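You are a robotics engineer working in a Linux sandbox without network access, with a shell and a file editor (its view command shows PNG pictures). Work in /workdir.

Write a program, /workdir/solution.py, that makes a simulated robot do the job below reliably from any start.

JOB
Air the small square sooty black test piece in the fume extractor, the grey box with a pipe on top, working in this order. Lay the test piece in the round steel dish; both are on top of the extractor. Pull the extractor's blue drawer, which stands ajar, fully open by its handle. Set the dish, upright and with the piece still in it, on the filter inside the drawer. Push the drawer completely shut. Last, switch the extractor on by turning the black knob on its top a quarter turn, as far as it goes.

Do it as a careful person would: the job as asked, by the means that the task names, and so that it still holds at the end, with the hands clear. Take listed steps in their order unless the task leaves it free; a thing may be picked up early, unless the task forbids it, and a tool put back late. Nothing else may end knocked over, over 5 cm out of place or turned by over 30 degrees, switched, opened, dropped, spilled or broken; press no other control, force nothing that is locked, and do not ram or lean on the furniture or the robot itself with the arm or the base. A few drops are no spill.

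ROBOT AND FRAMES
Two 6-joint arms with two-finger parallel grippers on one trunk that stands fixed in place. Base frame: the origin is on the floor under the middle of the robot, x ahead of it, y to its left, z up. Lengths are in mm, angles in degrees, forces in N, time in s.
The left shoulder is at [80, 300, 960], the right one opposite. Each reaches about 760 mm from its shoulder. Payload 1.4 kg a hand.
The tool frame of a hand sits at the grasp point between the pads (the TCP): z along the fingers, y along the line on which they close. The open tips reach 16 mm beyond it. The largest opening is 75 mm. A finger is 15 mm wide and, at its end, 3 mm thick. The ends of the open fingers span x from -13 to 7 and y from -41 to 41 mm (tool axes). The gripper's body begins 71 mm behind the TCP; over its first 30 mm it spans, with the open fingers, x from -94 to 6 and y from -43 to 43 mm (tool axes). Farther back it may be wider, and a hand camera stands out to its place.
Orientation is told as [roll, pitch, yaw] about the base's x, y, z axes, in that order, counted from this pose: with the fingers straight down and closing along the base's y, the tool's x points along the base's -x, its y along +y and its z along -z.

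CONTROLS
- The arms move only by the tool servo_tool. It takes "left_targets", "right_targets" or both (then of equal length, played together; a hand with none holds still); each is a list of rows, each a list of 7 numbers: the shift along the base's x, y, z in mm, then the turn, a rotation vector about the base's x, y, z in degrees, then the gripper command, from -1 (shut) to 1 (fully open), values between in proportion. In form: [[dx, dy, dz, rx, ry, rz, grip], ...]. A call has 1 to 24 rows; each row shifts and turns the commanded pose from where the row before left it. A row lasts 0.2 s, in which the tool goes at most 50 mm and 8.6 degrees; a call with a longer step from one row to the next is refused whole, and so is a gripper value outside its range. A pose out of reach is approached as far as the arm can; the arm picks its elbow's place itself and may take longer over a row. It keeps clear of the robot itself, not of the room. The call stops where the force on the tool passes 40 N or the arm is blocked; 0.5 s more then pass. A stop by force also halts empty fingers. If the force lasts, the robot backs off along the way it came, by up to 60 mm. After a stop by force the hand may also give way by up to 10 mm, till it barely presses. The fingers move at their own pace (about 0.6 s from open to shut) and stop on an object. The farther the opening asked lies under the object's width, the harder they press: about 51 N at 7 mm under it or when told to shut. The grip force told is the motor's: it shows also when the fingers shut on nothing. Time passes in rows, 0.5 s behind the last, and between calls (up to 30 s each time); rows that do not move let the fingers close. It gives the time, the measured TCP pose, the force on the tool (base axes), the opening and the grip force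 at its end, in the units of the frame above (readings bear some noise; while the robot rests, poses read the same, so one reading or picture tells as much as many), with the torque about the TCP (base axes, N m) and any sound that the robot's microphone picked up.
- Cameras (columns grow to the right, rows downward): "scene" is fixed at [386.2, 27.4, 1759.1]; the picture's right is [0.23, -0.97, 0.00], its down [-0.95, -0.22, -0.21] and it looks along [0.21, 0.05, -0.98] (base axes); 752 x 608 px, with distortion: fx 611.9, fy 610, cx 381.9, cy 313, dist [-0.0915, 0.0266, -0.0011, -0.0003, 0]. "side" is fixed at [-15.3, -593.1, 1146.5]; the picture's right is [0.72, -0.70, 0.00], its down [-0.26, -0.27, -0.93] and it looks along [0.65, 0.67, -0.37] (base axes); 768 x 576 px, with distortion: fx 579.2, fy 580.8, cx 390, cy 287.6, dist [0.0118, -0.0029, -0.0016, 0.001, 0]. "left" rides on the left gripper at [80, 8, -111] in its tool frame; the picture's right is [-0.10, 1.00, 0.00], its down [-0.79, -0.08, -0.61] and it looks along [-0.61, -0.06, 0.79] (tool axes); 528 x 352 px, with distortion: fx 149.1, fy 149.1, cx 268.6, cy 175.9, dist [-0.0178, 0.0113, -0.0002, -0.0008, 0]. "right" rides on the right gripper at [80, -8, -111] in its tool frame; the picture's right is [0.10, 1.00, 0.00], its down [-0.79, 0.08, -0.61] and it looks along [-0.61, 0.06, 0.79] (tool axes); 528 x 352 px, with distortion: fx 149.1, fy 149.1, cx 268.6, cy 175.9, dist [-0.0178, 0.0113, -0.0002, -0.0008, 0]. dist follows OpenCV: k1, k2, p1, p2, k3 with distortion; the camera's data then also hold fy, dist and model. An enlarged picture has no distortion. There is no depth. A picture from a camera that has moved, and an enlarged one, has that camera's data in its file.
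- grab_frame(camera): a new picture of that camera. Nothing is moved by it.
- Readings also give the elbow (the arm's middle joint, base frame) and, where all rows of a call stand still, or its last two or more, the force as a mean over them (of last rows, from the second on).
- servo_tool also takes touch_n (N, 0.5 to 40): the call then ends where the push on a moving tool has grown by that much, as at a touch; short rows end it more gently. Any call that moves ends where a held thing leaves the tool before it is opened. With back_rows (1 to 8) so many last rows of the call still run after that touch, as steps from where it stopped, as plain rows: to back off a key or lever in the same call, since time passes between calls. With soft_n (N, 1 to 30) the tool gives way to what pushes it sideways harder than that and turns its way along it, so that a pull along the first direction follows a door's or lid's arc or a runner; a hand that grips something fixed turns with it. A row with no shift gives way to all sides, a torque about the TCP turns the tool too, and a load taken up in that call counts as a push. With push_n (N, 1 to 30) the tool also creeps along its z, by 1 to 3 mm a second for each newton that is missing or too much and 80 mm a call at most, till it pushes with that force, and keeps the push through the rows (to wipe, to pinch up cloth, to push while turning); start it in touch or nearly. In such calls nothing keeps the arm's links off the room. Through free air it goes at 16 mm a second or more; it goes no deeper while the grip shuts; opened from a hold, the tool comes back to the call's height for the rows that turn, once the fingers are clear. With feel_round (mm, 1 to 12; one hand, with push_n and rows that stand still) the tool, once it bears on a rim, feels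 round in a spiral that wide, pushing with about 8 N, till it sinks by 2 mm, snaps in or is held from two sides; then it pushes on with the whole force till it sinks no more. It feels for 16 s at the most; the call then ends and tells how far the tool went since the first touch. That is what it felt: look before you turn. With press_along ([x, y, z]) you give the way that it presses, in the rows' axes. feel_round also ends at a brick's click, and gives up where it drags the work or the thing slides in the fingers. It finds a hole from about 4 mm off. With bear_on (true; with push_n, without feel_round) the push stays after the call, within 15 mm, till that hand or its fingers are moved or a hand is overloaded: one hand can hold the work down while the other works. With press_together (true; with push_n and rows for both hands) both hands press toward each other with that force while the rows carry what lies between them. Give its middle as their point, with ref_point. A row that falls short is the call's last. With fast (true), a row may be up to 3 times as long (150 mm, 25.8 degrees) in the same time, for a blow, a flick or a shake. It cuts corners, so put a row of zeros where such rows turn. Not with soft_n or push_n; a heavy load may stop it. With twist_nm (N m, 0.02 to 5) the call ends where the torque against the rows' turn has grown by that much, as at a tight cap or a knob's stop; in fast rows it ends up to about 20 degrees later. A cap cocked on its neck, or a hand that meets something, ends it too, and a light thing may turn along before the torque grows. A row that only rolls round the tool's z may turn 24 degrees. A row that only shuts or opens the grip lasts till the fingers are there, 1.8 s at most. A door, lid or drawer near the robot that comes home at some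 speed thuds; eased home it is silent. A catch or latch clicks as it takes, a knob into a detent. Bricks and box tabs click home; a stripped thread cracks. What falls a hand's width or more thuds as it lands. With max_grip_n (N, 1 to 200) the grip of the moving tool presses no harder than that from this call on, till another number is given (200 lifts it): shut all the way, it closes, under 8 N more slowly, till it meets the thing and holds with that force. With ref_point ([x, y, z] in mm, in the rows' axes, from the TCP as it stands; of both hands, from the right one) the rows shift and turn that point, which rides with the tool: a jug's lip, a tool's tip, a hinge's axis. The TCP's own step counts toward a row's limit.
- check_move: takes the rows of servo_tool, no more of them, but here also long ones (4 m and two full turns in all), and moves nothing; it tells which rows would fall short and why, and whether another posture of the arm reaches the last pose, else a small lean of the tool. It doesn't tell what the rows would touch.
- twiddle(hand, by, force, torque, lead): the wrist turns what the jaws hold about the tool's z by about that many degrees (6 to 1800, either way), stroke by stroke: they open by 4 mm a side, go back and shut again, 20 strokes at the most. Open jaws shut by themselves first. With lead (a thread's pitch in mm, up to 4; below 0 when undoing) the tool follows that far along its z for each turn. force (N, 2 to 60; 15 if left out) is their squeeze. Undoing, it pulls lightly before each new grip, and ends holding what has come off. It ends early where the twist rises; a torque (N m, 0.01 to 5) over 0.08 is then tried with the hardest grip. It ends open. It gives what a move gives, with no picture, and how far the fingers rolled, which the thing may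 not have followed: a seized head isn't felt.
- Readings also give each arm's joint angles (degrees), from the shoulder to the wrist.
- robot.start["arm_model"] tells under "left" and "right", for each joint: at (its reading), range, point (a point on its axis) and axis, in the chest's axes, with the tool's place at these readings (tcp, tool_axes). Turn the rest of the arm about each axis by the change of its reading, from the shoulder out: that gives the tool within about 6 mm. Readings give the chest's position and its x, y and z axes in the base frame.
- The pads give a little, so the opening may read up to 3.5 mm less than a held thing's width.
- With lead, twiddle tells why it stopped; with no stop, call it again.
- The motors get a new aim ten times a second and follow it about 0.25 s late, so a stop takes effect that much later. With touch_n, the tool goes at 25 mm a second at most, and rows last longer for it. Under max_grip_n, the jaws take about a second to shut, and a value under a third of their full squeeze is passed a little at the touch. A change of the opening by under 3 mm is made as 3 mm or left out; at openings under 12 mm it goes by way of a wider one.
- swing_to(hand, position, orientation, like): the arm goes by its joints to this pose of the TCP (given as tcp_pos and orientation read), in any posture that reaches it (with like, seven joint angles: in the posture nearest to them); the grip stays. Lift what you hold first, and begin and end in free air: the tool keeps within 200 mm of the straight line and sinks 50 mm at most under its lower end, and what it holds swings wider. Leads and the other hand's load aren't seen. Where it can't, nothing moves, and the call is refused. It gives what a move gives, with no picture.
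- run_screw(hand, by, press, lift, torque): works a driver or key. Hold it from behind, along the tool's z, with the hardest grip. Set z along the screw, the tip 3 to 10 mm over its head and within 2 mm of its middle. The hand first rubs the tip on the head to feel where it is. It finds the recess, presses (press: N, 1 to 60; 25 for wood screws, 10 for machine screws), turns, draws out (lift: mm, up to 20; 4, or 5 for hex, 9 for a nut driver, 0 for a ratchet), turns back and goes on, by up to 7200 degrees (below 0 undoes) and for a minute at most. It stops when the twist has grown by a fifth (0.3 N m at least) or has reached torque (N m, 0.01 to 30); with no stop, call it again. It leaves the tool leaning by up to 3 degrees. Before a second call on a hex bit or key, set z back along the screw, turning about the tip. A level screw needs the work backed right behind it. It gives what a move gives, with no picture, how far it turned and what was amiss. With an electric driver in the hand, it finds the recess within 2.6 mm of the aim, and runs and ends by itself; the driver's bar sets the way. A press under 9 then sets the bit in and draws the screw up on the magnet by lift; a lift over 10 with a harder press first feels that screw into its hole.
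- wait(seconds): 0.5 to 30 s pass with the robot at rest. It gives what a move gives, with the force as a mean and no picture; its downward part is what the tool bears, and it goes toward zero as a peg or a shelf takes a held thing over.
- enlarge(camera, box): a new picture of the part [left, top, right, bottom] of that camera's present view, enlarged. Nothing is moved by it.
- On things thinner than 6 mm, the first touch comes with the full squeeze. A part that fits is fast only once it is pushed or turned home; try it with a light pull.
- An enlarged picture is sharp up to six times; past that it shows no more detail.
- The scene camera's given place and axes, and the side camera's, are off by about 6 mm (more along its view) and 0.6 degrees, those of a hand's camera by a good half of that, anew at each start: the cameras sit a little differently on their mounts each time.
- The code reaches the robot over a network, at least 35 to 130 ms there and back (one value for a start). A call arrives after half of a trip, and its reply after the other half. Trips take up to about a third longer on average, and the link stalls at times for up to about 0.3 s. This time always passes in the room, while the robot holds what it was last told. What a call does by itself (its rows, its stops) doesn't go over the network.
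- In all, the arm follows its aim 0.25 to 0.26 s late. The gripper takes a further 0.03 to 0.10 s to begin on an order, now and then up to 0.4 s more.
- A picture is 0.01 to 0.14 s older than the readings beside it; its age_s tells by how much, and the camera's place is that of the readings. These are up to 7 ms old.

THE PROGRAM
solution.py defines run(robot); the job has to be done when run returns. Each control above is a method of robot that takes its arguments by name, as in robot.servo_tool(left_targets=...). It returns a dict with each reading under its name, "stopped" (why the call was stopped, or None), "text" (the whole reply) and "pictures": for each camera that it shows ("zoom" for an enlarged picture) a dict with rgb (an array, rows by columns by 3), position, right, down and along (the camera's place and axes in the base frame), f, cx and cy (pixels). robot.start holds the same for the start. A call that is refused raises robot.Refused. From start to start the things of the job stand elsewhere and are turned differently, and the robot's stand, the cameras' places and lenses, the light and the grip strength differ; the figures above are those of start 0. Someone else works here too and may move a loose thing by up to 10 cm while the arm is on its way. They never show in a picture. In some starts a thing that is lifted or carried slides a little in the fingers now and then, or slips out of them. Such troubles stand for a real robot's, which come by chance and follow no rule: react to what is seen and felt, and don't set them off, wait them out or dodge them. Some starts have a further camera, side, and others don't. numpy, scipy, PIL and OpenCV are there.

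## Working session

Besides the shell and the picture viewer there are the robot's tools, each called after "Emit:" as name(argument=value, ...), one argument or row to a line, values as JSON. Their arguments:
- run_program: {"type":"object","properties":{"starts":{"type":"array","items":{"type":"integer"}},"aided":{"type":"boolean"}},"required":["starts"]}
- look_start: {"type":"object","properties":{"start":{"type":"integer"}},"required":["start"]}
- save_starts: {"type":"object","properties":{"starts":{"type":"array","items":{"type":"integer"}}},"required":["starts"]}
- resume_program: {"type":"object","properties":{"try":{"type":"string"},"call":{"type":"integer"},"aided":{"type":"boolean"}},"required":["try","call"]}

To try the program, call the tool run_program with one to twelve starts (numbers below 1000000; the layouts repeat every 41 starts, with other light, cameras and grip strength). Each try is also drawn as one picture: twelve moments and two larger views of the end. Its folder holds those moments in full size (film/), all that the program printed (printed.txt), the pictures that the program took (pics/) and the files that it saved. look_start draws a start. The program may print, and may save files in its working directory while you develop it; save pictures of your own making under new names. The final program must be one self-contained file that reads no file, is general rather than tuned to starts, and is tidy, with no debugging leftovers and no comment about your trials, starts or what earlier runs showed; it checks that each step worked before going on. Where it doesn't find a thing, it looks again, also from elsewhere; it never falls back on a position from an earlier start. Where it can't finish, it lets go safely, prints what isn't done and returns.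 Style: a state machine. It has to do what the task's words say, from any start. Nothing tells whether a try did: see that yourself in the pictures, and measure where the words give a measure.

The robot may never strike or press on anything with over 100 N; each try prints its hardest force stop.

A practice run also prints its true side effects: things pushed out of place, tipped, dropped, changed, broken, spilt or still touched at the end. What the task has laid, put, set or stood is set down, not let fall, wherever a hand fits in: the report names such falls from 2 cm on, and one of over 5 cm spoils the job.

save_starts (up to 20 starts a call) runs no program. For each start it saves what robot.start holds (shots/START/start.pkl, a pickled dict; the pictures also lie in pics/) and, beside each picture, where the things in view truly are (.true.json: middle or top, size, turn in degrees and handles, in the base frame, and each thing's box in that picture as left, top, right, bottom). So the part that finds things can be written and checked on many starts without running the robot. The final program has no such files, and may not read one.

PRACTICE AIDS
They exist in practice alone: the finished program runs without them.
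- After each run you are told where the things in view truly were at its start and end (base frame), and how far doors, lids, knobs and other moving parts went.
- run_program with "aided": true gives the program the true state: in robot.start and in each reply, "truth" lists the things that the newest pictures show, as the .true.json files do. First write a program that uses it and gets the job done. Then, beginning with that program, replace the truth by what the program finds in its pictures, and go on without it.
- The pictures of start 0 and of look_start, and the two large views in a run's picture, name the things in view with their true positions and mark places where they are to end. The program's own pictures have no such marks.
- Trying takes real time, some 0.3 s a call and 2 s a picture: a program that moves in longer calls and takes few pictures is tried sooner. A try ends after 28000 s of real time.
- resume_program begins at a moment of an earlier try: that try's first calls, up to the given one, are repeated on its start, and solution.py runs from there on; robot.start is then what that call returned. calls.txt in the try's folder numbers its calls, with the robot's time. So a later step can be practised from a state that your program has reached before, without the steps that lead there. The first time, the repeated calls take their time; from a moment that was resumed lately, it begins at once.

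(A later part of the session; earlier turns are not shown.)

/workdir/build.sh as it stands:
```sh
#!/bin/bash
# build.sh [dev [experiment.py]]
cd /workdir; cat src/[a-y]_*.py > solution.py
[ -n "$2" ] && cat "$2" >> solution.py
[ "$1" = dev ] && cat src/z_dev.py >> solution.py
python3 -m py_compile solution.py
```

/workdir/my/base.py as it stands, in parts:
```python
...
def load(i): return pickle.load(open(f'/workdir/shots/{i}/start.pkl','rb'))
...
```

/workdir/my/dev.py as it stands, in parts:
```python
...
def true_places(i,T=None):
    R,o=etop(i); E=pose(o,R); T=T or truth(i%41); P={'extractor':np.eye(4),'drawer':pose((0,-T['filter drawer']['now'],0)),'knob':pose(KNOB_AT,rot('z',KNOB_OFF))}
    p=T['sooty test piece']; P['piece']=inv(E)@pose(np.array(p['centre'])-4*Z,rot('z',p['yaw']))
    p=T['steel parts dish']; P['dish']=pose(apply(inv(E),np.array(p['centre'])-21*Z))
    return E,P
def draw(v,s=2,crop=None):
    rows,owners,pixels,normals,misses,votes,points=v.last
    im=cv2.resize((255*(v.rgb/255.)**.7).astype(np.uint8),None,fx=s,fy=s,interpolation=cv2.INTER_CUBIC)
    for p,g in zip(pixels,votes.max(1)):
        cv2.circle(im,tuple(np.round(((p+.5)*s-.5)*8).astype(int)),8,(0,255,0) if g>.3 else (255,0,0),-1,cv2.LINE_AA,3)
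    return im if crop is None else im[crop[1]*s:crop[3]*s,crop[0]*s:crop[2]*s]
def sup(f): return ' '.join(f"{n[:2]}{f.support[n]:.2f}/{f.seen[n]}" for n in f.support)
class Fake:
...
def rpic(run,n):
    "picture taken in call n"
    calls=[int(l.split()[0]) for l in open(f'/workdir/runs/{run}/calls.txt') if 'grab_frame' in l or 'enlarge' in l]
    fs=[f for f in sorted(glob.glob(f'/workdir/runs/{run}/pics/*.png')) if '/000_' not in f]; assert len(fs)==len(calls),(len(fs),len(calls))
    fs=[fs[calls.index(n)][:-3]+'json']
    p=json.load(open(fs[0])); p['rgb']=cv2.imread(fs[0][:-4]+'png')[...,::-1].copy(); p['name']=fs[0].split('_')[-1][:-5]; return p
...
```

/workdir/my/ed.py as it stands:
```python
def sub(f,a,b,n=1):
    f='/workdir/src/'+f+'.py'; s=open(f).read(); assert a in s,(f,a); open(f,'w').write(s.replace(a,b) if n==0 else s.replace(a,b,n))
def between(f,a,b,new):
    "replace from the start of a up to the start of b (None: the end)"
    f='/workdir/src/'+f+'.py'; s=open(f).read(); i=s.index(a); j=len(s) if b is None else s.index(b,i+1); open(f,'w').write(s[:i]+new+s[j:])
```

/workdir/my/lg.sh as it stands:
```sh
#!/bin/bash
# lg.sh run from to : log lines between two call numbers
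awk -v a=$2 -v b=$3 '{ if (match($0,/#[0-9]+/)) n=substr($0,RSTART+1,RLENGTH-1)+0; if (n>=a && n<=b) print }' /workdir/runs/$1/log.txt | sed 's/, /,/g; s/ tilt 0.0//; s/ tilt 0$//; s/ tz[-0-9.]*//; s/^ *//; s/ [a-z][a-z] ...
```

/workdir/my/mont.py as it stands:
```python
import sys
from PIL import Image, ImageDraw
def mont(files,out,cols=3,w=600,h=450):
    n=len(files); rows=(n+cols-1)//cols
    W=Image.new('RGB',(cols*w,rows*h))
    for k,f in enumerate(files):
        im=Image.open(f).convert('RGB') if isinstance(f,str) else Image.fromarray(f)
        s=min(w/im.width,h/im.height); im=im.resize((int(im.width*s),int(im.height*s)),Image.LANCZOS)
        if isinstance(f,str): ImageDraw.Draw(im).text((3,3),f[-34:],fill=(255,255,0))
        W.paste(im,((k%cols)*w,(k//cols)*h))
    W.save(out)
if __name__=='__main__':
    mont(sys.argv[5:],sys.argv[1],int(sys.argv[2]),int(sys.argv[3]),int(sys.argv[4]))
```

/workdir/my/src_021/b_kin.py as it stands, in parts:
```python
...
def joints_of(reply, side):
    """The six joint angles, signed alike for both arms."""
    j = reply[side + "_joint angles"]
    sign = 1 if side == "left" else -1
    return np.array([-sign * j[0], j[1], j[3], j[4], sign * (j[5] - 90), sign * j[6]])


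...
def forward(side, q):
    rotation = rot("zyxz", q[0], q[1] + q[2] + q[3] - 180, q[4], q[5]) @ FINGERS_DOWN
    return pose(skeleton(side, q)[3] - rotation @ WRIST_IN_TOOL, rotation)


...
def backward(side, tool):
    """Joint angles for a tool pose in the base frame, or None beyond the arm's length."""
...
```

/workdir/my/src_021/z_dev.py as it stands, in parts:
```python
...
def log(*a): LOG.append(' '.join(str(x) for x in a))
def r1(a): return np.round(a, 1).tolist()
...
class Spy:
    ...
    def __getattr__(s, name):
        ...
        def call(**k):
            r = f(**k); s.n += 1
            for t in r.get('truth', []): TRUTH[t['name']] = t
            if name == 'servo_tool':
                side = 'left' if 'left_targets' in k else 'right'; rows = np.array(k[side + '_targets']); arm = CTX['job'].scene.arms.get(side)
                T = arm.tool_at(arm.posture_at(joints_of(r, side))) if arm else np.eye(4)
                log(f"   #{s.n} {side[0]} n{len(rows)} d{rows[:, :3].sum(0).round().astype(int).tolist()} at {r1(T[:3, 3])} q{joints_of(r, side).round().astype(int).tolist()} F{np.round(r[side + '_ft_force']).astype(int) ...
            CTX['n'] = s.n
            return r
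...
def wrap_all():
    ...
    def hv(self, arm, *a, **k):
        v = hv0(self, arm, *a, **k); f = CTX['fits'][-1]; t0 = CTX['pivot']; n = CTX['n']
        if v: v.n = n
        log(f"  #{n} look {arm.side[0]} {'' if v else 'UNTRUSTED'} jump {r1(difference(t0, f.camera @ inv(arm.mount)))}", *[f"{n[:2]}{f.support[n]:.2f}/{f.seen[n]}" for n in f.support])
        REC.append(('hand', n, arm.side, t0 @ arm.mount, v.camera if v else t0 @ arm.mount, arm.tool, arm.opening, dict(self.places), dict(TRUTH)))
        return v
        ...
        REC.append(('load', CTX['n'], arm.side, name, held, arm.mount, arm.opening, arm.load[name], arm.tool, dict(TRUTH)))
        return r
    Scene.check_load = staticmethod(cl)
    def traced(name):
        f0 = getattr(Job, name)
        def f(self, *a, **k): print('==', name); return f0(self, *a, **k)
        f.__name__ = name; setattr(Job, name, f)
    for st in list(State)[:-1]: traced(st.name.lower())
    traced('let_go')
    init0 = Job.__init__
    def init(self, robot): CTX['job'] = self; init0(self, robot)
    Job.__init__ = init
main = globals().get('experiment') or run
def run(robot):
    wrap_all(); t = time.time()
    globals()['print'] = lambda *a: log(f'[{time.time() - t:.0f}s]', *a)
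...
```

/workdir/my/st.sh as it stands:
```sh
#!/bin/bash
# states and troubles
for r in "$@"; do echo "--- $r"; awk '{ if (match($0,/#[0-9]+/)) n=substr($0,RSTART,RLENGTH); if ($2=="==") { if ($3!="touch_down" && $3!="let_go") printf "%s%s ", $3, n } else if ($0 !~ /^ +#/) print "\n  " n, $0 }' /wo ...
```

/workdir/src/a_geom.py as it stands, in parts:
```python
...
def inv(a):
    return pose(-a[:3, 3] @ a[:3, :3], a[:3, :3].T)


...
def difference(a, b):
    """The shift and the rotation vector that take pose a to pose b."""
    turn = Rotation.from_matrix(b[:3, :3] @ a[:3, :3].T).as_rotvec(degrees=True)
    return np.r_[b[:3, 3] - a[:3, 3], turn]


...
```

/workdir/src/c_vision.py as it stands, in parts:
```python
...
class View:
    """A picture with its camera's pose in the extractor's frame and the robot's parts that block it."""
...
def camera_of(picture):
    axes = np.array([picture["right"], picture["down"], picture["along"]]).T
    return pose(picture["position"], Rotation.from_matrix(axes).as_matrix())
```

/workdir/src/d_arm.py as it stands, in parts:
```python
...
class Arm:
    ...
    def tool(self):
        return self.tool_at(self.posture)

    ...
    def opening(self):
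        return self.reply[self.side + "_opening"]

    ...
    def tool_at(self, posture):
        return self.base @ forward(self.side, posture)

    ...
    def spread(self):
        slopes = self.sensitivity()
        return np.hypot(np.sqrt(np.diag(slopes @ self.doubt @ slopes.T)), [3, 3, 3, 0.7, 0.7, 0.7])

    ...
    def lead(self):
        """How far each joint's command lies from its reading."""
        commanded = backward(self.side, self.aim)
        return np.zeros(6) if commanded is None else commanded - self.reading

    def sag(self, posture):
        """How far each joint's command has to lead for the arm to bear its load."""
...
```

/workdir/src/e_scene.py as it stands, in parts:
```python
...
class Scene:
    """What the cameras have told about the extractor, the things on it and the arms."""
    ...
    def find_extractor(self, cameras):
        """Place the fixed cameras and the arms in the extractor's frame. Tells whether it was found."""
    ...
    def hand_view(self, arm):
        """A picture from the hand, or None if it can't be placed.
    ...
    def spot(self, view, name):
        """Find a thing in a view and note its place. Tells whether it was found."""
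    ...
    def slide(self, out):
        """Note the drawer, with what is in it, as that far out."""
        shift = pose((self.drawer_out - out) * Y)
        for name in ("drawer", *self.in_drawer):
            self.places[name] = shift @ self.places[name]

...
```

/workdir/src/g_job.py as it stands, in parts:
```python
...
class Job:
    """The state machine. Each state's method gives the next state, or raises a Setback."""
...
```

```bash
cd /workdir/my && ./st.sh 024_start216; ./lg.sh 024_start216 0 60 | grep 'look l';  ./lg.sh 024_start216 61 95
```

```text
--- 024_start216
survey take_piece#8 lay_piece#25 open_drawer#39 take_dish#59 set_dish#80 shut_drawer#97 turn_knob#121 
  #144 [228s] The job is done.
  #144 real 228s
#3 look l  jump [5.1,-0.6,5.8,-3.9,1.6,-0.7] ex0.68/101
#13 look l  jump [-3.0,-2.6,3.0,1.2,-0.7,0.6] ex0.75/124 di0.70/51 pi0.94/45
#16 look l  jump [1.6,-3.1,0.2,0.2,-0.2,-0.2] ex0.72/111 di0.67/29 pi0.94/45
#25 look l  jump [-0.4,1.7,-2.3,-0.2,0.2,0.4] ex0.74/92 di0.66/32
#28 look l  jump [-2.0,-1.9,0.4,0.6,-0.1,0.1] ex0.76/77 dr0.87/16 di0.62/86
#61 spot piece fixed True 0.86/40 [18.9,-90.4,13.5] yaw 20 true [17.1,-90.5,14.0] yaw 20
#62 l n6 d[0,0,0] at [-462.4,-158.9,193.7] q[0,4,99,78,1,-1] F[1,0,1] o28.2 
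#63 l n23 d[288,-291,-77] at [-59.0,-155.3,109.8] q[-23,52,51,43,-30,-64] F[3,-2,1] o28.2 
#64 l n1 d[0,0,0] at [-59.0,-155.3,109.8] q[-23,52,51,43,-30,-64] F[-1,1,0] o28.2 
#65 look l  jump [-0.2,0.9,-0.1,-0.2,0.0,0.1] ex0.88/57 dr0.48/160 di0.65/91 pi0.86/45
#65 spot dish hand True 0.65/91 [8.6,-91.9,0.0] yaw 0 true [7.9,-92.6,0.0] yaw -36
#65 spot piece hand True 0.86/45 [18.8,-90.2,13.5] yaw 20 true [17.1,-90.5,14.0] yaw 20
#66 l n3 d[14,2,-43] at [-52.8,-148.9,65.9] q[-23,57,52,38,-31,-64] F[-4,1,1] o28.2 
#67 l n1 d[0,0,0] at [-52.8,-148.6,65.8] q[-23,57,52,38,-31,-64] F[-6,1,0] o28.2 
#68 look l  jump [1.2,-3.0,0.4,-0.0,-0.0,-0.4] ex0.88/31 dr0.81/59 di0.57/99 pi0.79/45
#68 spot dish hand True 0.57/99 [7.3,-91.2,0.0] yaw 0 true [7.9,-92.6,0.0] yaw -36
#68 spot piece hand True 0.79/45 [19.6,-89.8,13.5] yaw 20 true [17.1,-90.5,14.0] yaw 20
#69 l n3 d[8,3,-6] at [-46.2,-144.8,62.8] q[-22,58,51,36,-31,-64] F[5,-1,2] o28.2 
#70 l n6 d[9,1,-23] at [-43.0,-137.3,38.8] q[-22,61,50,34,-31,-65] F[-5,1,0] o28.2 
#71 l n3 d[-6,-3,-7] at [-43.9,-139.3,31.9] q[-22,62,51,33,-31,-64] F[-6,1,1] o28.2 
#72 l n3 d[2,-1,10] at [-41.2,-140.0,38.6] q[-22,62,50,34,-31,-65] F[-7,2,0] o28.2 
#73 l n2 d[1,4,-1] at [-44.1,-139.1,31.1] q[-22,61,51,33,-31,-64] F[8,-3,-1] o28.2 
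#74 l n3 d[-1,-3,6] at [-42.6,-139.5,39.0] q[-22,61,50,35,-31,-65] F[-4,2,-1] o28.2 
#75 l n3 d[-2,1,-8] at [-45.1,-141.7,33.4] q[-22,61,50,34,-31,-65] F[0,0,0] o28.2 
#76 l n6 d[0,0,0] at [-42.8,-139.4,33.6] q[-22,61,51,33,-31,-64] F[-6,1,1] o4.8 
#77 l n12 d[16,-7,62] at [-49.0,-140.8,43.3] q[-22,61,49,38,-31,-64] F[-5,1,-8] o4.7 
#78 l n4 d[4,-4,14] at [-45.7,-140.6,55.2] q[-22,60,47,39,-31,-63] F[6,-2,-6] o4.7 
#79 l n1 d[0,0,0] at [-45.7,-140.6,55.2] q[-22,60,47,39,-31,-63] F[6,-3,-6] o4.7 
#80 load dish 0.51/83  0.51/83  0.51/81  [-1.0,0.3,1.0,1.8,-0.9,-0.7] [4.6,-94.7,17.9] yaw -0 tilt 3.1 true [2.2,-94.0,14.0] yaw -35 tilt 3
#80 look l  jump [-0.8,2.4,-3.3,-0.2,0.4,0.2] ex0.93/21 dr0.82/59
[122s] == set_dish
#81 l n18 d[-138,-195,20] at [-4.8,-365.5,70.5] q[-50,56,53,26,1,-23] F[10,-11,-6] o4.8 
#82 l n18 d[-55,-42,-202] at [-21.2,-432.3,-108.9] q[-59,75,60,1,13,-11] F[-2,4,-2] o4.8 
#83 l n1 d[0,0,0] at [-21.2,-432.3,-108.9] q[-59,75,60,1,13,-11] F[-3,5,-2] o4.8 
#84 load dish 0.60/81  0.61/81  0.57/81  [-0.7,0.0,0.2,0.5,0.3,-0.0] [-0.0,-366.6,-144.0] yaw 30 tilt 1.5 true [1.5,-366.3,-145.0] yaw -5 tilt 1
#84 look l  jump [3.4,0.8,-1.7,-0.1,-0.6,-0.4] ex0.64/30 dr0.54/65
#85 l n3 d[7,4,-30] at [-20.0,-427.4,-141.8] q[-59,80,58,-2,15,-11] F[-5,8,-1] o4.8 
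#86 l n1 d[0,0,0] at [-20.0,-427.4,-141.8] q[-59,80,58,-2,15,-11] F[-4,6,-1] o4.8 
#87 load dish 0.60/82  0.60/81  0.59/81  [0.0,0.6,0.3,0.1,-0.1,-0.1] [1.5,-360.3,-175.4] yaw 30 tilt 0.6 true [0.8,-359.9,-175.0] yaw -5 tilt 1
#87 look l  jump [1.1,2.3,-0.3,0.0,-0.1,-0.2] ex0.57/29 dr0.60/63
#88 l n3 d[-6,-2,-10] at [-20.3,-428.5,-149.4] q[-59,81,57,-3,15,-11] F[-2,5,-1] o4.7 
#89 l n5 d[1,2,-13] at [-21.2,-427.2,-161.2] q[-59,83,55,-2,15,-11] F[-2,5,-1] o4.7 
#90 l n3 d[1,-1,-3] at [-17.5,-428.1,-160.8] q[-59,84,54,-3,15,-11] F[-3,4,0] o4.7 
[140s] == let_go
#91 l n11 d[-20,20,-36] at [-18.3,-429.9,-162.6] q[-59,84,54,-4,15,-11] F[5,-8,-2] o4.6 
#92 l n6 d[0,0,0] at [-20.4,-429.4,-165.0] q[-59,84,54,-3,15,-11] F[0,-2,-1] o27.6 
#93 l n9 d[-17,-10,63] at [-29.2,-443.5,-115.9] q[-61,74,62,0,16,-10] F[3,-5,-4] o27.6 
#94 l n20 d[10,63,303] at [-60.8,-398.8,192.3] q[-57,45,46,48,16,-9] F[2,-4,1] o27.6 
#95 l n20 d[-108,459,-18] at [-456.3,-152.6,195.9] q[1,4,98,78,1,0] F[1,0,0] o27.6 
```

```bash
cd /workdir/runs/023_start216 && ls . film; cat pics/088_left.json | cut -c1-600; cd /workdir/my; python3 mont.py /tmp/a.png 3 528 352 ../runs/023_start216/pics/{084_left,088_left,099_zoom,104_left,107_left,119_zoom,123_left,126_left,146_left}.png
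```

```text
.:
calls.txt
film
film.png
pics
printed.txt
solution.py

film:
00_0s.png
01_15s.png
02_46s.png
03_63s.png
04_89s.png
05_109s.png
06_140s.png
07_168s.png
08_210s.png
09_252s.png
10_317s.png
11_366s.png
{"position": [589.7, 146.4, 885.4], "right": [0.9302, -0.0787, 0.3584], "down": [-0.3669, -0.1896, 0.9107], "along": [-0.0037, -0.9787, -0.2053], "f": 149.1, "cx": 268.6, "cy": 175.9, "fy": 149.1, "dist": [-0.0178, 0.0113, -0.0002, -0.0008, 0], "model": "radial", "age_s": 0.025}
```

View /tmp/a.png

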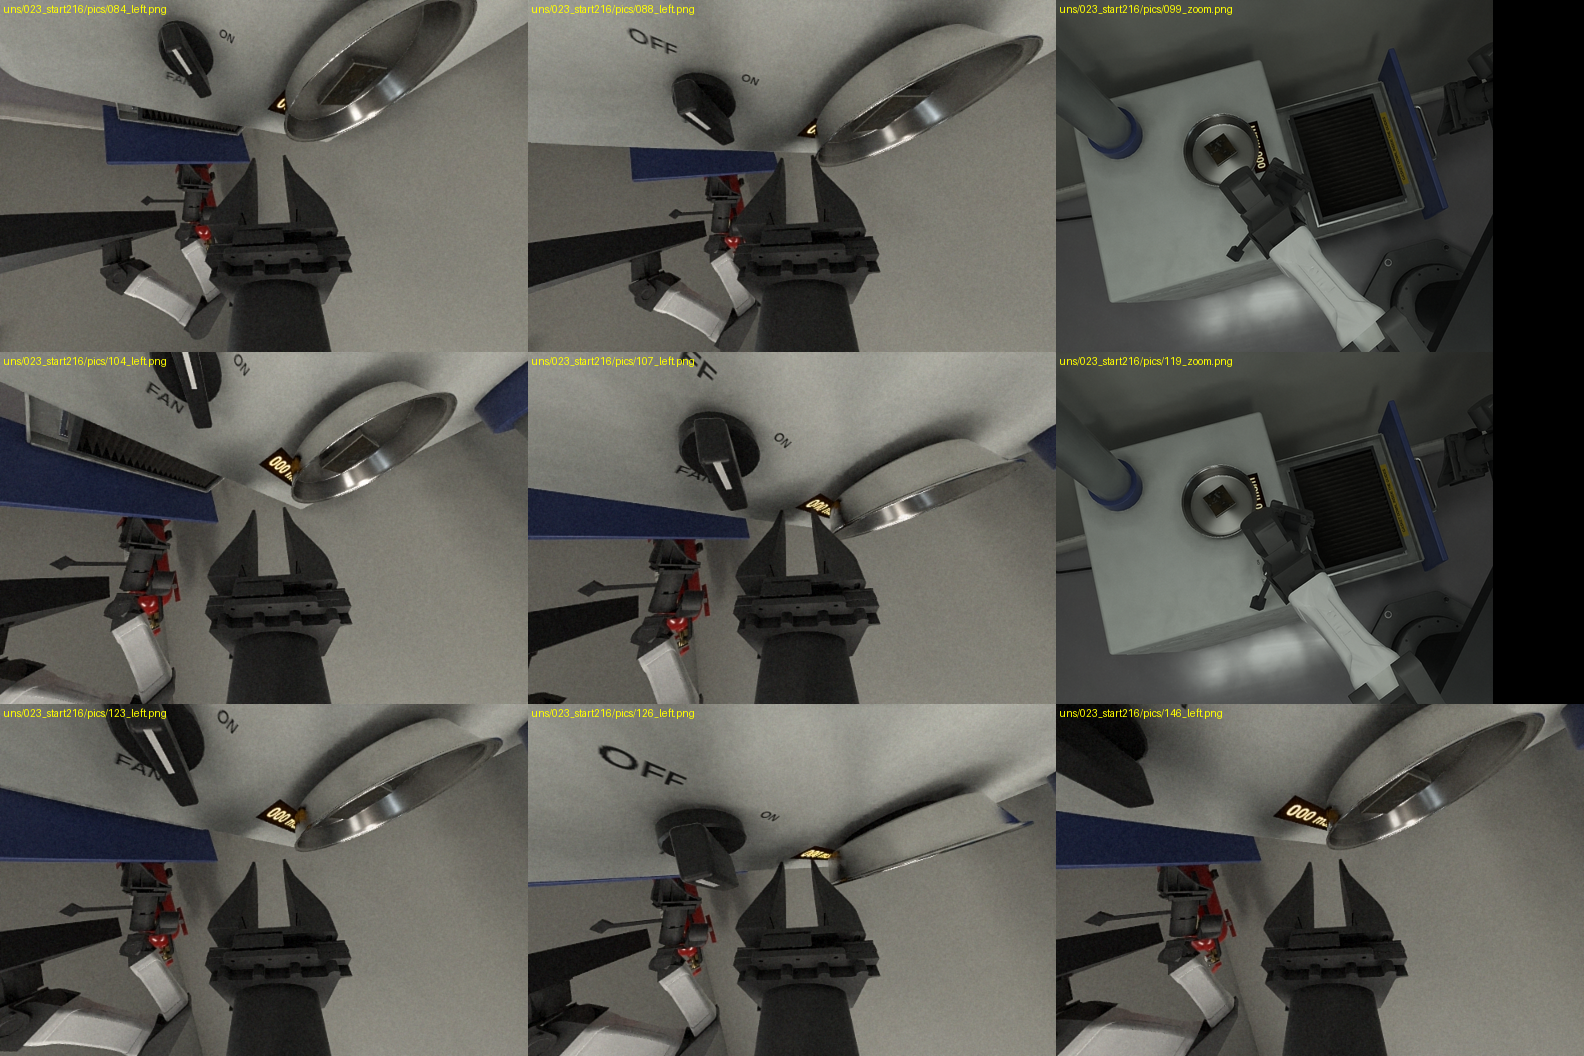

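```bash
cd /workdir/my && cat > rp.py <<'EOF'
# approximate replay of the estimation on a clean run's pictures
from dev import *
run=sys.argv[1]; start=int(run.split('start')[1]); show=sys.argv[2:]
def pic(f):
    p=json.load(open(f[:-3]+'json')); p['rgb']=cv2.imread(f)[...,::-1].copy(); return p
fs=sorted(glob.glob(f'/workdir/runs/{run}/pics/*.png'))
r=Fake(start%41); sc=Scene(r); cur={}
sc.picture=lambda c:cur[c]
mounts={s:a.mount for s,a in sc.arms.items()}
def put(a,p,op):
    q=backward(a.side,camera_of(p)@inv(mounts[a.side])); s=1 if a.side=='left' else -1
    a.reply=dict(a.reply); a.reply[a.side+'_joint angles']=[-s*q[0],q[1],0,q[2],q[3],90+s*q[4],s*q[5]]; a.reply[a.side+'_opening']=op; a.settle=lambda:None
E,P=true_places(start%41); F=[]; f0=View.fit
def fit(s,*a): F.append((s,f0(s,*a))); F[-1]+=(getattr(s,'last',None),); return F[-1][1]
View.fit=fit; ims=[]
for f in fs:
    n,name=os.path.basename(f)[:-4].split('_'); n=int(n); p=cur[name]=pic(f)
    if n==0: continue
    if name=='scene': sc.find_extractor(['scene']); sc.places.update({k:P[k] for k in('drawer','dish','piece')})
    elif name=='left':
        if n>20: sc.places.pop('piece',0)
        if n>70: sc.slide(300)
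        a=sc.arms[name]; put(a,p,75 if n<20 else 50 if n<40 else 28); t0=a.tool; sp=a.spread(); v=sc.hand_view(a); s,ft,last=F[-1]
        if str(n) in show: s.last=last; ims.append(draw(s,2))
        print(n,'ok' if v else 'UNTRUSTED',a.tool[:3,3],'jump',difference(t0,ft.camera@inv(a.mount)),'taken',difference(t0,a.tool)[:3],sup(ft),a.errors[:6])
        d=sc.places['dish']; print('     dish',sc.spot(v,'dish'),sc.places['dish'][:3,3],sup(F[-1][1]))
    elif name=='zoom' and n in(11,49,78,99,119,127,138):
        print(n,'zoom dish',sc.spot(View(p,sc.cameras['scene'].camera),'dish'),sc.places['dish'][:3,3])
    if n>150: break
if ims: mont(ims,'/tmp/a.png',2,792,528)
EOF
OMP_NUM_THREADS=1 python3 rp.py 023_start216 84 88 104 107
```

```text
4 ok [-397.2  -95.7   92.7] jump [-3.1 -8.8  8.1 -0.1  1.  -0.4] taken [-3.  -8.9  7.3] ex0.79/62 dr0.55/114 di0.53/49 pi0.00/0 [-0.1 -0.3 -0.1  1.2  0.5 -0.2]
     dish True [  9.2 -94.2   0. ] di0.54/49
11 zoom dish True [  9. -92.   0.]
16 ok [-175.8   27.5   96.9] jump [ 3.2  3.5 -6.1 -1.5  0.2 -0.4] taken [ 2.7  0.1 -5.5] ex0.75/123 dr0.00/0 di0.70/51 pi0.94/45 [-0.2  0.1  0.9  0.4  0.   0.3]
     dish True [  7.3 -91.7   0. ] di0.71/51
19 ok [-172.6   29.4   52.6] jump [ 3.2  0.8 -0.2 -0.5 -0.  -0.4] taken [ 2.4 -0.9 -0. ] ex0.73/110 dr0.00/0 di0.64/29 pi0.95/45 [-0.3 -0.1  0.8  0.8 -0.2  0.3]
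     dish False [  7.3 -91.7   0. ] di0.32/43
29 ok [-173.    31.5   35.2] jump [ 0.8  2.3 -2.2 -0.4  0.2 -0.1] taken [-0.1 -0.2 -1.7] ex0.74/93 dr0.00/0 di0.69/35 [-0.3 -0.   0.8  0.9 -0.1  0.3]
     dish False [  7.3 -91.7   0. ] di0.72/35
33 ok [  1.9 -92.2  79.9] jump [-2.5  5.3 -1.3  0.4  0.3 -0.2] taken [-1.4  5.  -1.2] ex0.74/78 dr0.83/14 di0.60/107 [ 0.1 -0.1  1.   1.1 -0.2 -0.3]
     dish True [  6.4 -92.6   0. ] di0.60/107
49 zoom dish True [  8.9 -92.    0. ]
78 zoom dish True [  9.4 -91.9   0. ]
84 ok [ -66.6 -165.1   80.9] jump [ 2.4  2.5  0.8 -0.1  0.2 -0.1] taken [0.4 1.6 0.4] ex0.84/39 dr0.54/142 di0.60/101 [ 0.2  0.1  0.6  1.4 -0.3 -0.4]
     dish True [  7.7 -92.    0. ] di0.60/101
88 ok [ -58.4 -159.3   44.4] jump [ 2.3 -1.5  0.8 -0.1  0.2 -0.4] taken [ 0.6 -1.5  0.6] ex0.91/23 dr0.83/43 di0.54/92 [ 0.1  0.   0.4  1.7 -0.3 -0.4]
     dish True [  6.9 -90.9   0. ] di0.53/92
99 zoom dish True [ 21.5 -81.6   0. ]
104 ok [ -48.9 -168.    72.9] jump [ 1.3  2.8 -0.2  0.1  0.1 -0. ] taken [ 0.6  2.2 -0.3] ex0.68/63 dr0.44/146 di0.60/107 [ 0.3  0.2 -0.   1.9 -0.4 -0.6]
     dish True [ 19.9 -81.6   0. ] di0.60/107
107 ok [ -47.3 -160.2   20.2] jump [-0.2 -0.7  1.  -0.3  0.  -0.2] taken [ 0.2 -1.   0.7] ex0.70/37 dr0.84/50 di0.46/66 [ 0.2  0.2 -0.   2.  -0.5 -0.6]
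     dish True [ 14.9 -81.3   0. ] di0.48/66
119 zoom dish True [ 24.2 -78.4   0. ]
123 ok [ -44.2 -165.1   62.9] jump [ 1.5 -1.2 -1.1  0.  -0.1 -0.1] taken [ 0.8 -1.  -0.8] ex0.69/48 dr0.55/83 di0.50/100 [ 0.1  0.2 -0.1  2.  -0.6 -0.6]
     dish True [ 20.9 -78.    0. ] di0.50/100
126 ok [ -44.1 -155.5   20.3] jump [1.1 0.5 0.7 0.  0.3 0.2] taken [-0.   0.4  0.6] ex0.61/31 dr0.49/41 di0.34/68 [ 0.1  0.1 -0.3  2.3 -0.5 -0.5]
     dish False [ 20.9 -78.    0. ] ex0.00/0 dr0.00/0 di0.00/0
127 zoom dish True [ 24.2 -78.4   0. ]
138 zoom dish True [ 30.6 -72.3   0. ]
142 ok [ -17.6 -151.6  110.5] jump [-0.6  1.7 -0.2 -0.   0.   0.1] taken [-0.5  1.4 -0.3] ex0.87/61 dr0.49/120 di0.58/79 [ 0.3  0.2 -0.3  2.3 -0.5 -0.6]
     dish True [ 28.5 -72.4   0. ] di0.58/79
146 ok [ -14.  -145.4   68. ] jump [ 0.3 -2.7  0.2  0.  -0.1  0. ] taken [ 0.4 -1.9  0.4] ex0.76/51 dr0.84/48 di0.54/102 [ 0.1  0.1 -0.2  2.3 -0.4 -0.5]
     dish True [ 26.7 -71.6   0. ] di0.54/102
158 ok [ -14.9 -129.3   49.1] jump [-5.   4.  -2.3 -0.1  0.   0.6] taken [-2.4  3.3 -2.3] ex0.59/50 dr0.81/41 di0.32/76 [ 0.4  0.4 -0.1  2.2 -0.4 -0.5]
     dish False [ 26.7 -71.6   0. ] ex0.00/0 dr0.00/0 di0.00/0
```

View /tmp/a.png

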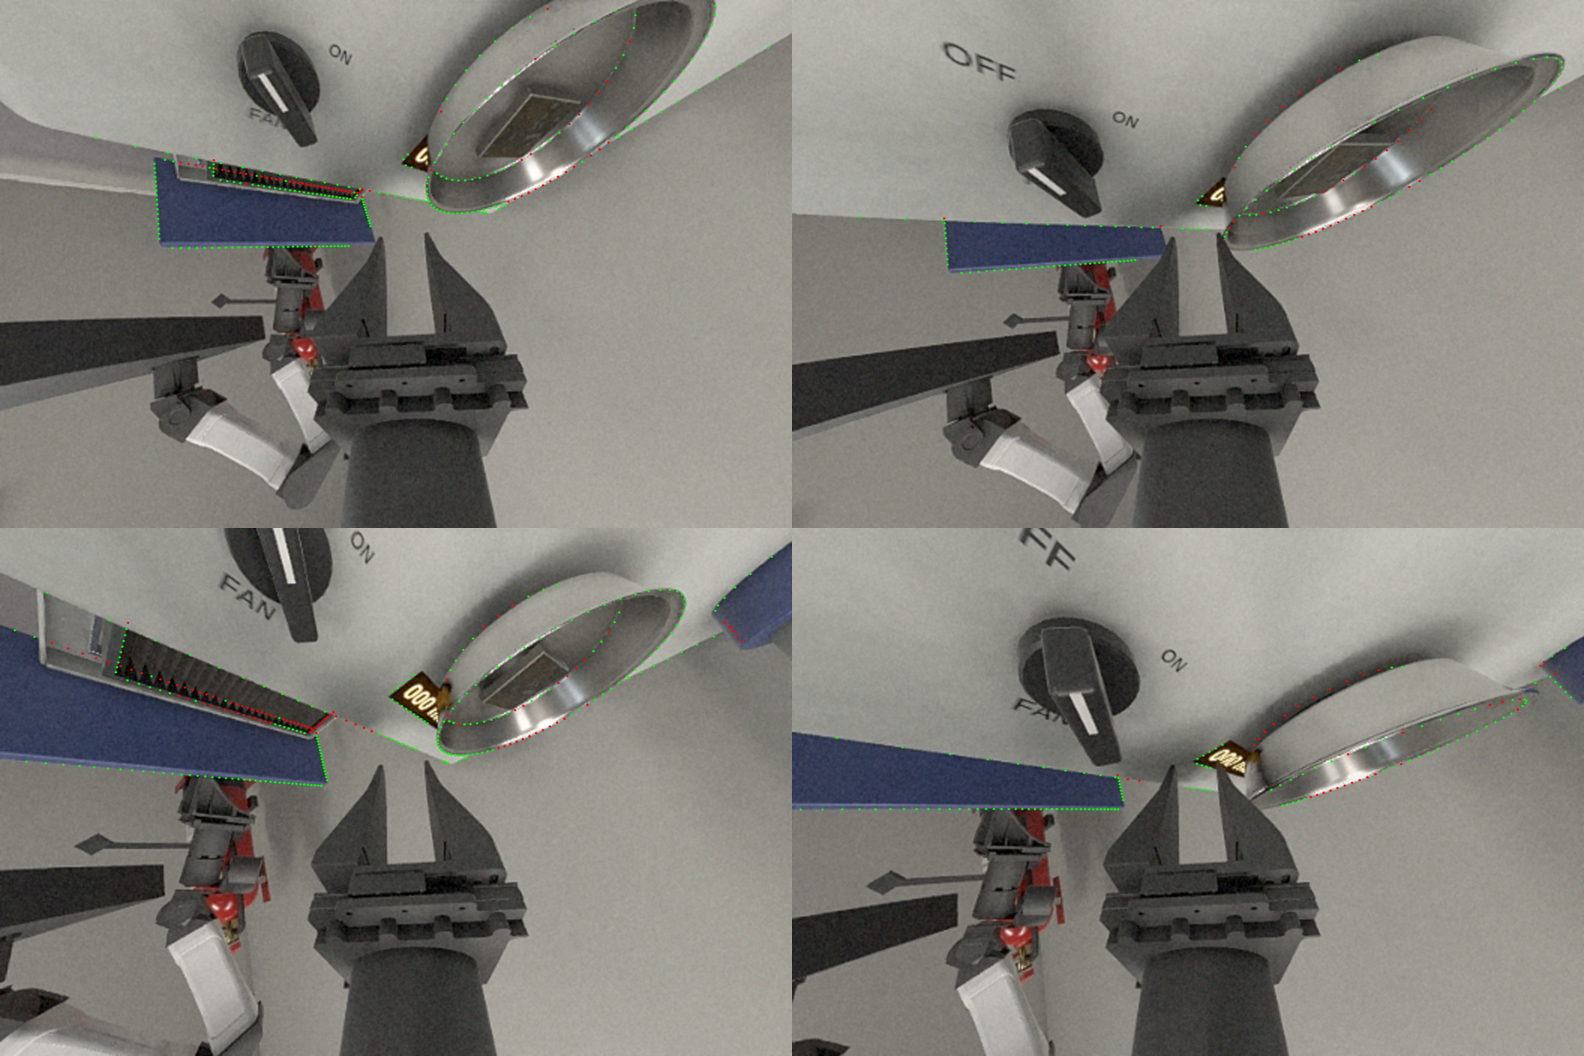

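```bash
cd /workdir/my && sed -n 18,46p ../runs/023_start216/calls.txt | tr '\n' ';'; echo; ./lg.sh 024_start216 24 40 | grep -v spot; grep -h -o 'stopped in row.*' ../runs/*/log.txt | sed 's/row [0-9]*//; s/[0-9.]* N/X N/' | cut -c1-120 | sort | uniq -c; grep -rh 'as far as the arm can' ../runs/*/log.txt ../runs/*/printed.txt | cut -c1-300 | head -5
```

```text
18 31.6 s servo_tool;19 33.0 s servo_tool;20 34.3 s servo_tool;21 36.4 s servo_tool;22 39.4 s servo_tool;23 40.3 s servo_tool;24 40.4 s grab_frame;25 45.7 s servo_tool;26 46.5 s servo_tool;27 46.6 s grab_frame;28 49.2 s servo_tool;29 50.7 s servo_tool;30 51.9 s servo_tool;31 53.2 s servo_tool;32 56.1 s servo_tool;33 57.5 s servo_tool;34 59.2 s servo_tool;35 61.1 s servo_tool;36 63.4 s servo_tool;37 67.0 s servo_tool;38 70.5 s servo_tool;39 70.6 s enlarge;40 70.8 s enlarge;41 71.0 s enlarge;42 75.0 s servo_tool;43 77.2 s servo_tool;44 82.8 s servo_tool;45 83.6 s servo_tool;46 83.8 s grab_frame;
#24 l n1 d[0,0,0] at [-173.9,33.6,36.1] q[-3,60,48,42,-18,-32] F[-1,0,-4] o49.2 
#25 load piece 0.93/29  0.90/31  0.92/29  [0.8,-0.1,0.8,0.1,0.8,-0.1] [-170.1,33.8,19.3] yaw 5 tilt 1.3 true [-171.0,32.5,17.0] yaw 5 tilt 1
#25 look l  jump [-0.4,1.7,-2.3,-0.2,0.2,0.4] ex0.74/92 di0.66/32
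[39s] == lay_piece
#26 l n22 d[26,-218,33] at [-3.5,-95.3,74.9] q[-25,65,38,25,1,0] F[0,0,0] o49.2 
#27 l n1 d[0,0,0] at [-3.1,-95.1,75.6] q[-25,65,38,25,1,0] F[-3,1,-1] o49.2 
#28 load piece 0.94/29  0.94/29  0.93/29  [-0.1,0.0,0.0,0.1,0.1,-0.1] [4.7,-92.3,60.6] yaw 21 tilt 14.7 true [2.9,-94.7,61.0] yaw 21 tilt 16
#28 look l  jump [-2.0,-1.9,0.4,0.6,-0.1,0.1] ex0.76/77 dr0.87/16 di0.62/86
#29 l n7 d[3,3,-36] at [-3.4,-95.5,38.1] q[-25,66,45,17,0,0] F[2,-2,0] o49.2 
#30 l n3 d[1,-1,8] at [-1.9,-94.7,45.1] q[-24,66,44,18,0,0] F[-9,4,-2] o49.2 
#31 l n6 d[-2,-2,-17] at [1.7,-94.6,36.3] q[-25,67,45,15,0,0] F[5,-2,1] o49.2 
#32 l n4 d[0,0,-6] at [6.4,-92.5,37.0] q[-25,67,46,12,0,0] F[10,-5,1] o49.2 
[49s] == let_go
#33 l n3 d[-3,1,-8] at [7.6,-93.4,35.8] q[-25,67,47,11,0,0] F[8,-3,2] o49.2 
#34 l n6 d[0,0,0] at [7.7,-93.3,36.5] q[-25,66,47,11,0,0] F[1,0,0] o62.2 
#35 l n10 d[5,-2,80] at [7.3,-92.1,96.7] q[-25,64,39,21,0,0] F[-5,3,-3] o62.2 
#36 l n13 d[-142,174,3] at [-213.3,-73.1,109.9] q[-13,32,80,37,0,0] F[4,-2,-2] o62.2 
#37 l n13 d[-239,117,71] at [-461.2,-158.3,193.5] q[0,4,99,78,1,-1] F[4,-1,0] o62.2 
[59s] == open_drawer
      3 stopped in  (left hand): the force on the tool changed by as much as was asked; the commanded pose now lies on the row's
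      1 stopped in  (left hand): the force on the tool passed its limit at X N (the readings are from after the 
      1 stopped in  (left hand): the force on the tool passed its limit at X N (the readings are from after the stop); the comma
     10 stopped in  (left hand): the held thing left the tool; the commanded pose is now the measured one
      3 stopped in  (right hand): the force on the tool passed its limit at X N (the readings are from after the
      3 stopped in  (right hand): the force on the tool passed its limit at X N (the readings are from after the stop); the comm
right hand out of reach, approached as far as the arm can: row 1 (row 1: the arm would meet the robot's body; short by 3.0 mm and 0.0 degrees)
```

```bash
cd /workdir && cat > solution.py <<'EOF'
def run(robot):
    print('\n'.join(l for l in robot.start['text'].split('\n') if not l.startswith(('right_','chest')))[:1500])
EOF
```

```text
(no output)
```

Emit:
resume_program(
  try="023_start216",
  call=65,
)

```text
start 216: the program ran to its end; ended at 124 s after 0 calls; force stops 0; side effects: none; picture: runs/025_start216/film.png
truly, at the start (base frame, mm): sooty test piece middle [647.0, 235.0, 804.0], turned 140.0 degrees; steel parts dish middle [683.0, 21.0, 821.0], turned 99.0 degrees; filter drawer middle [582.0, -68.0, 607.0], slid to 60.0 (shut 0.0, open 300.0); used filter middle [658.0, 7.0, 584.0], turned -45.0 degrees; extractor switch middle [552.0, 85.0, 811.0], turned to 0.0 degrees (shut 0.0, open 90.0); fire extinguisher middle [190.0, -615.0, 809.0], turned -135.0 degrees
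truly, at the end (base frame, mm): sooty test piece middle [691.0, 18.0, 818.0], turned 155.0 degrees; steel parts dish middle [683.0, 21.0, 821.0], turned 99.0 degrees; filter drawer middle [412.0, -238.0, 607.0], slid to 300.0 (shut 0.0, open 300.0); used filter middle [488.0, -163.0, 584.0], turned -45.0 degrees; extractor switch middle [552.0, 85.0, 811.0], turned to 0.0 degrees (shut 0.0, open 90.0); fire extinguisher middle [190.0, -615.0, 809.0], turned -135.0 degrees
truly, parts that move: filter drawer slides from 0 (shut) to 300 (open) mm: 60 at the start, 60 to 300 on the way, 300 at the end; extractor switch turns from 0 (shut) to 90 (open) degrees: 0 at the start, 0 to 0 on the way, 0 at the end
t: 124.3
left_tcp_pos: [579.1, 14.6, 890.4]
left_orientation: [21.8, -38.8, -103.9]
left_ft_force: [-8.0, 2.3, -0.9]
left_torque: [0.05, -0.03, 0.05]
left_opening: 28.2
left_finger_force: 0.1
left_joint angles: [23.9, 51.8, 0.0, 57.2, 38.3, 59.4, -63.1]
left_elbow: [268.1, 208.1, 1123.1]
left joints allow a turn about the tool's z of: [50.0, -180.0]
```

```bash
cd /workdir && cp solution.py my/x_text.py && ./build.sh
```

```text
(no output)
```

```bash
cd /workdir/my && python3 - <<'EOF'
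from ed import *
sub('z_dev',"""if 'sound' in l or 'heard' in l""","""if 'sound' in l or 'heard' in l or 'as far as' in l""")
sub('z_dev',"""    traced('let_go')
""","""    traced('let_go')
    tr0 = Job.travel
    def tr(self, arm, goal):
        tr0(self, arm, goal); est = forward(arm.side, arm.reading + arm.play + arm.sag(arm.reading))
        log(f"  #{CTX['n']} resid {arm.side[0]} {'/'.join(arm.load) or '-'} {r1(arm.lead() - arm.play - arm.sag(arm.reading))} {r1(difference(est, arm.aim))} {r1(difference(arm.tool_at(goal), arm.tool))}")
    Job.travel = tr
""")
EOF
cd ..; ./build.sh dev
```

```text
(no output)
```

Emit:
run_program(
  starts=[52,93,134,50,51,79,41,47],
  aided=true,
)

```text
start 52: the program ran to its end; ended at 278 s after 149 calls; force stops 0; side effects: none; picture: runs/026_start52/film.png
truly, at the start (base frame, mm): sooty test piece middle [647.0, 235.0, 804.0], turned 140.0 degrees; steel parts dish middle [683.0, 21.0, 821.0], turned 99.0 degrees; filter drawer middle [582.0, -68.0, 607.0], slid to 60.0 (shut 0.0, open 300.0); used filter middle [658.0, 7.0, 584.0], turned -45.0 degrees; extractor switch middle [552.0, 85.0, 811.0], turned to 0.0 degrees (shut 0.0, open 90.0); fire extinguisher middle [190.0, -615.0, 809.0], turned -135.0 degrees
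truly, at the end (base frame, mm): sooty test piece middle [720.0, 28.0, 623.0], turned -180.0 degrees; steel parts dish middle [713.0, 31.0, 626.0], turned 126.0 degrees; filter drawer middle [625.0, -26.0, 607.0], slid to -0.0 (shut 0.0, open 300.0); used filter middle [700.0, 49.0, 584.0], turned -45.0 degrees; extractor switch middle [552.0, 85.0, 811.0], turned to 90.0 degrees (shut 0.0, open 90.0); fire extinguisher middle [190.0, -615.0, 809.0], turned -135.0 degrees
truly, parts that move: filter drawer slides from 0 (shut) to 300 (open) mm: 60 at the start, -0 to 300 on the way, -0 at the end; extractor switch turns from 0 (shut) to 90 (open) degrees: 0 at the start, 0 to 90 on the way, 90 at the end

start 93: the program ran to its end; ended at 265 s after 141 calls; force stops 0; side effects: none; picture: runs/026_start93/film.png
truly, at the start (base frame, mm): sooty test piece middle [647.0, 235.0, 804.0], turned 140.0 degrees; steel parts dish middle [683.0, 21.0, 821.0], turned 99.0 degrees; filter drawer middle [582.0, -68.0, 607.0], slid to 60.0 (shut 0.0, open 300.0); used filter middle [658.0, 7.0, 584.0], turned -45.0 degrees; extractor switch middle [552.0, 85.0, 811.0], turned to 0.0 degrees (shut 0.0, open 90.0); fire extinguisher middle [190.0, -615.0, 809.0], turned -135.0 degrees
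truly, at the end (base frame, mm): sooty test piece middle [710.0, 40.0, 623.0], turned 160.0 degrees; steel parts dish middle [704.0, 41.0, 626.0], turned 125.0 degrees; filter drawer middle [625.0, -26.0, 607.0], slid to -0.0 (shut 0.0, open 300.0); extractor switch middle [552.0, 85.0, 811.0], turned to 90.0 degrees (shut 0.0, open 90.0); fire extinguisher middle [190.0, -615.0, 809.0], turned -135.0 degrees
truly, parts that move: filter drawer slides from 0 (shut) to 300 (open) mm: 60 at the start, -0 to 300 on the way, -0 at the end; extractor switch turns from 0 (shut) to 90 (open) degrees: 0 at the start, 0 to 90 on the way, 90 at the end

start 134: the program ran to its end; ended at 252 s after 139 calls; force stops 0; side effects: none; picture: runs/026_start134/film.png
truly, at the start (base frame, mm): sooty test piece middle [647.0, 235.0, 804.0], turned 140.0 degrees; steel parts dish middle [683.0, 21.0, 821.0], turned 99.0 degrees; filter drawer middle [582.0, -68.0, 607.0], slid to 60.0 (shut 0.0, open 300.0); used filter middle [658.0, 7.0, 584.0], turned -45.0 degrees; extractor switch middle [552.0, 85.0, 811.0], turned to 0.0 degrees (shut 0.0, open 90.0); fire extinguisher middle [190.0, -615.0, 809.0], turned -135.0 degrees
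truly, at the end (base frame, mm): sooty test piece middle [711.0, 45.0, 623.0], turned -158.0 degrees; steel parts dish middle [704.0, 46.0, 626.0], turned 126.0 degrees; filter drawer middle [625.0, -26.0, 607.0], slid to -0.0 (shut 0.0, open 300.0); used filter middle [700.0, 49.0, 584.0], turned -45.0 degrees; extractor switch middle [552.0, 85.0, 811.0], turned to 90.0 degrees (shut 0.0, open 90.0); fire extinguisher middle [190.0, -615.0, 809.0], turned -135.0 degrees
truly, parts that move: filter drawer slides from 0 (shut) to 300 (open) mm: 60 at the start, -0 to 300 on the way, -0 at the end; extractor switch turns from 0 (shut) to 90 (open) degrees: 0 at the start, 0 to 90 on the way, 90 at the end

start 50: the program ran to its end; ended at 260 s after 139 calls; force stops 0; side effects: none; picture: runs/026_start50/film.png
truly, at the start (base frame, mm): sooty test piece middle [713.0, 315.0, 804.0], turned -43.0 degrees; steel parts dish middle [706.0, 72.0, 821.0], turned 136.0 degrees; filter drawer middle [582.0, -68.0, 607.0], slid to 60.0 (shut 0.0, open 300.0); used filter middle [658.0, 7.0, 584.0], turned -45.0 degrees; extractor switch middle [552.0, 85.0, 811.0], turned to 0.0 degrees (shut 0.0, open 90.0); fire extinguisher middle [190.0, -615.0, 809.0], turned -135.0 degrees
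truly, at the end (base frame, mm): sooty test piece middle [707.0, 42.0, 623.0], turned -9.0 degrees; steel parts dish middle [703.0, 44.0, 626.0], turned 146.0 degrees; filter drawer middle [625.0, -26.0, 607.0], slid to 0.0 (shut 0.0, open 300.0); used filter middle [700.0, 49.0, 584.0], turned -45.0 degrees; extractor switch middle [552.0, 85.0, 811.0], turned to 90.0 degrees (shut 0.0, open 90.0); fire extinguisher middle [190.0, -615.0, 809.0], turned -135.0 degrees
truly, parts that move: filter drawer slides from 0 (shut) to 300 (open) mm: 60 at the start, -0 to 300 on the way, 0 at the end; extractor switch turns from 0 (shut) to 90 (open) degrees: 0 at the start, 0 to 90 on the way, 90 at the end

start 51: the program ran to its end; ended at 339 s after 175 calls; force stops 0; side effects: none; picture: runs/026_start51/film.png
truly, at the start (base frame, mm): sooty test piece middle [786.0, 261.0, 804.0], turned -169.0 degrees; steel parts dish middle [700.0, 99.0, 821.0], turned -46.0 degrees; filter drawer middle [617.0, -33.0, 607.0], slid to 60.0 (shut 0.0, open 300.0); used filter middle [693.0, 42.0, 584.0], turned -45.0 degrees; extractor switch middle [587.0, 121.0, 811.0], turned to 0.0 degrees (shut 0.0, open 90.0); fire extinguisher middle [225.0, -580.0, 809.0], turned -135.0 degrees
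truly, at the end (base frame, mm): filter drawer middle [660.0, 9.0, 607.0], slid to -0.0 (shut 0.0, open 300.0); extractor switch middle [587.0, 120.0, 811.0], turned to 89.7 degrees (shut 0.0, open 90.0); fire extinguisher middle [225.0, -580.0, 809.0], turned -135.0 degrees
truly, parts that move: filter drawer slides from 0 (shut) to 300 (open) mm: 60 at the start, -0 to 300 on the way, -0 at the end; extractor switch turns from 0 (shut) to 90 (open) degrees: 0 at the start, 0 to 90 on the way, 89.7 at the end

start 79: the program ran to its end; ended at 270 s after 147 calls; force stops 0; side effects: none; picture: runs/026_start79/film.png
truly, at the start (base frame, mm): sooty test piece middle [676.0, 266.0, 804.0], turned 112.0 degrees; steel parts dish middle [708.0, 21.0, 821.0], turned -164.0 degrees; filter drawer middle [582.0, -68.0, 607.0], slid to 60.0 (shut 0.0, open 300.0); used filter middle [658.0, 7.0, 584.0], turned -45.0 degrees; extractor switch middle [552.0, 85.0, 811.0], turned to 0.0 degrees (shut 0.0, open 90.0); fire extinguisher middle [190.0, -615.0, 809.0], turned -135.0 degrees
truly, at the end (base frame, mm): sooty test piece middle [710.0, 40.0, 623.0], turned 61.0 degrees; steel parts dish middle [708.0, 42.0, 626.0], turned -149.0 degrees; filter drawer middle [625.0, -26.0, 607.0], slid to -0.0 (shut 0.0, open 300.0); used filter middle [700.0, 49.0, 584.0], turned -45.0 degrees; extractor switch middle [552.0, 85.0, 811.0], turned to 90.0 degrees (shut 0.0, open 90.0); fire extinguisher middle [190.0, -615.0, 809.0], turned -135.0 degrees
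truly, parts that move: filter drawer slides from 0 (shut) to 300 (open) mm: 60 at the start, -0 to 300 on the way, -0 at the end; extractor switch turns from 0 (shut) to 90 (open) degrees: 0 at the start, 0 to 90 on the way, 90 at the end

start 41: the program ran to its end; ended at 297 s after 165 calls; force stops 0; side effects: none; picture: runs/026_start41/film.png
truly, at the start (base frame, mm): sooty test piece middle [761.0, 263.0, 804.0], turned -6.0 degrees; steel parts dish middle [655.0, 67.0, 821.0], turned -40.0 degrees; filter drawer middle [617.0, -33.0, 607.0], slid to 60.0 (shut 0.0, open 300.0); used filter middle [693.0, 42.0, 584.0], turned -45.0 degrees; extractor switch middle [587.0, 121.0, 811.0], turned to 0.0 degrees (shut 0.0, open 90.0); fire extinguisher middle [225.0, -580.0, 809.0], turned -135.0 degrees
truly, at the end (base frame, mm): sooty test piece middle [747.0, 84.0, 623.0], turned -19.0 degrees; steel parts dish middle [740.0, 87.0, 626.0], turned -38.0 degrees; filter drawer middle [660.0, 9.0, 607.0], slid to -0.0 (shut 0.0, open 300.0); used filter middle [735.0, 85.0, 584.0], turned -45.0 degrees; extractor switch middle [587.0, 120.0, 811.0], turned to 90.0 degrees (shut 0.0, open 90.0); fire extinguisher middle [225.0, -580.0, 809.0], turned -135.0 degrees
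truly, parts that move: filter drawer slides from 0 (shut) to 300 (open) mm: 60 at the start, -0 to 300 on the way, -0 at the end; extractor switch turns from 0 (shut) to 90 (open) degrees: 0 at the start, 0 to 90 on the way, 90 at the end

start 47: the program ran to its end; ended at 312 s after 171 calls; force stops 0; side effects: none; picture: runs/026_start47/film.png
truly, at the start (base frame, mm): sooty test piece middle [781.0, 247.0, 804.0], turned -122.0 degrees; steel parts dish middle [652.0, 173.0, 821.0], turned 112.0 degrees; filter drawer middle [617.0, -33.0, 607.0], slid to 60.0 (shut 0.0, open 300.0); used filter middle [693.0, 42.0, 584.0], turned -45.0 degrees; extractor switch middle [587.0, 121.0, 811.0], turned to 0.0 degrees (shut 0.0, open 90.0); fire extinguisher middle [225.0, -580.0, 809.0], turned -135.0 degrees
truly, at the end (base frame, mm): sooty test piece middle [743.0, 80.0, 623.0], turned -126.0 degrees; steel parts dish middle [743.0, 82.0, 626.0], turned 88.0 degrees; filter drawer middle [660.0, 9.0, 607.0], slid to -0.0 (shut 0.0, open 300.0); extractor switch middle [587.0, 120.0, 811.0], turned to 89.6 degrees (shut 0.0, open 90.0); fire extinguisher middle [225.0, -580.0, 809.0], turned -135.0 degrees
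truly, parts that move: filter drawer slides from 0 (shut) to 300 (open) mm: 60 at the start, -0 to 300 on the way, -0 at the end; extractor switch turns from 0 (shut) to 90 (open) degrees: 0 at the start, 0 to 90 on the way, 89.6 at the end
```

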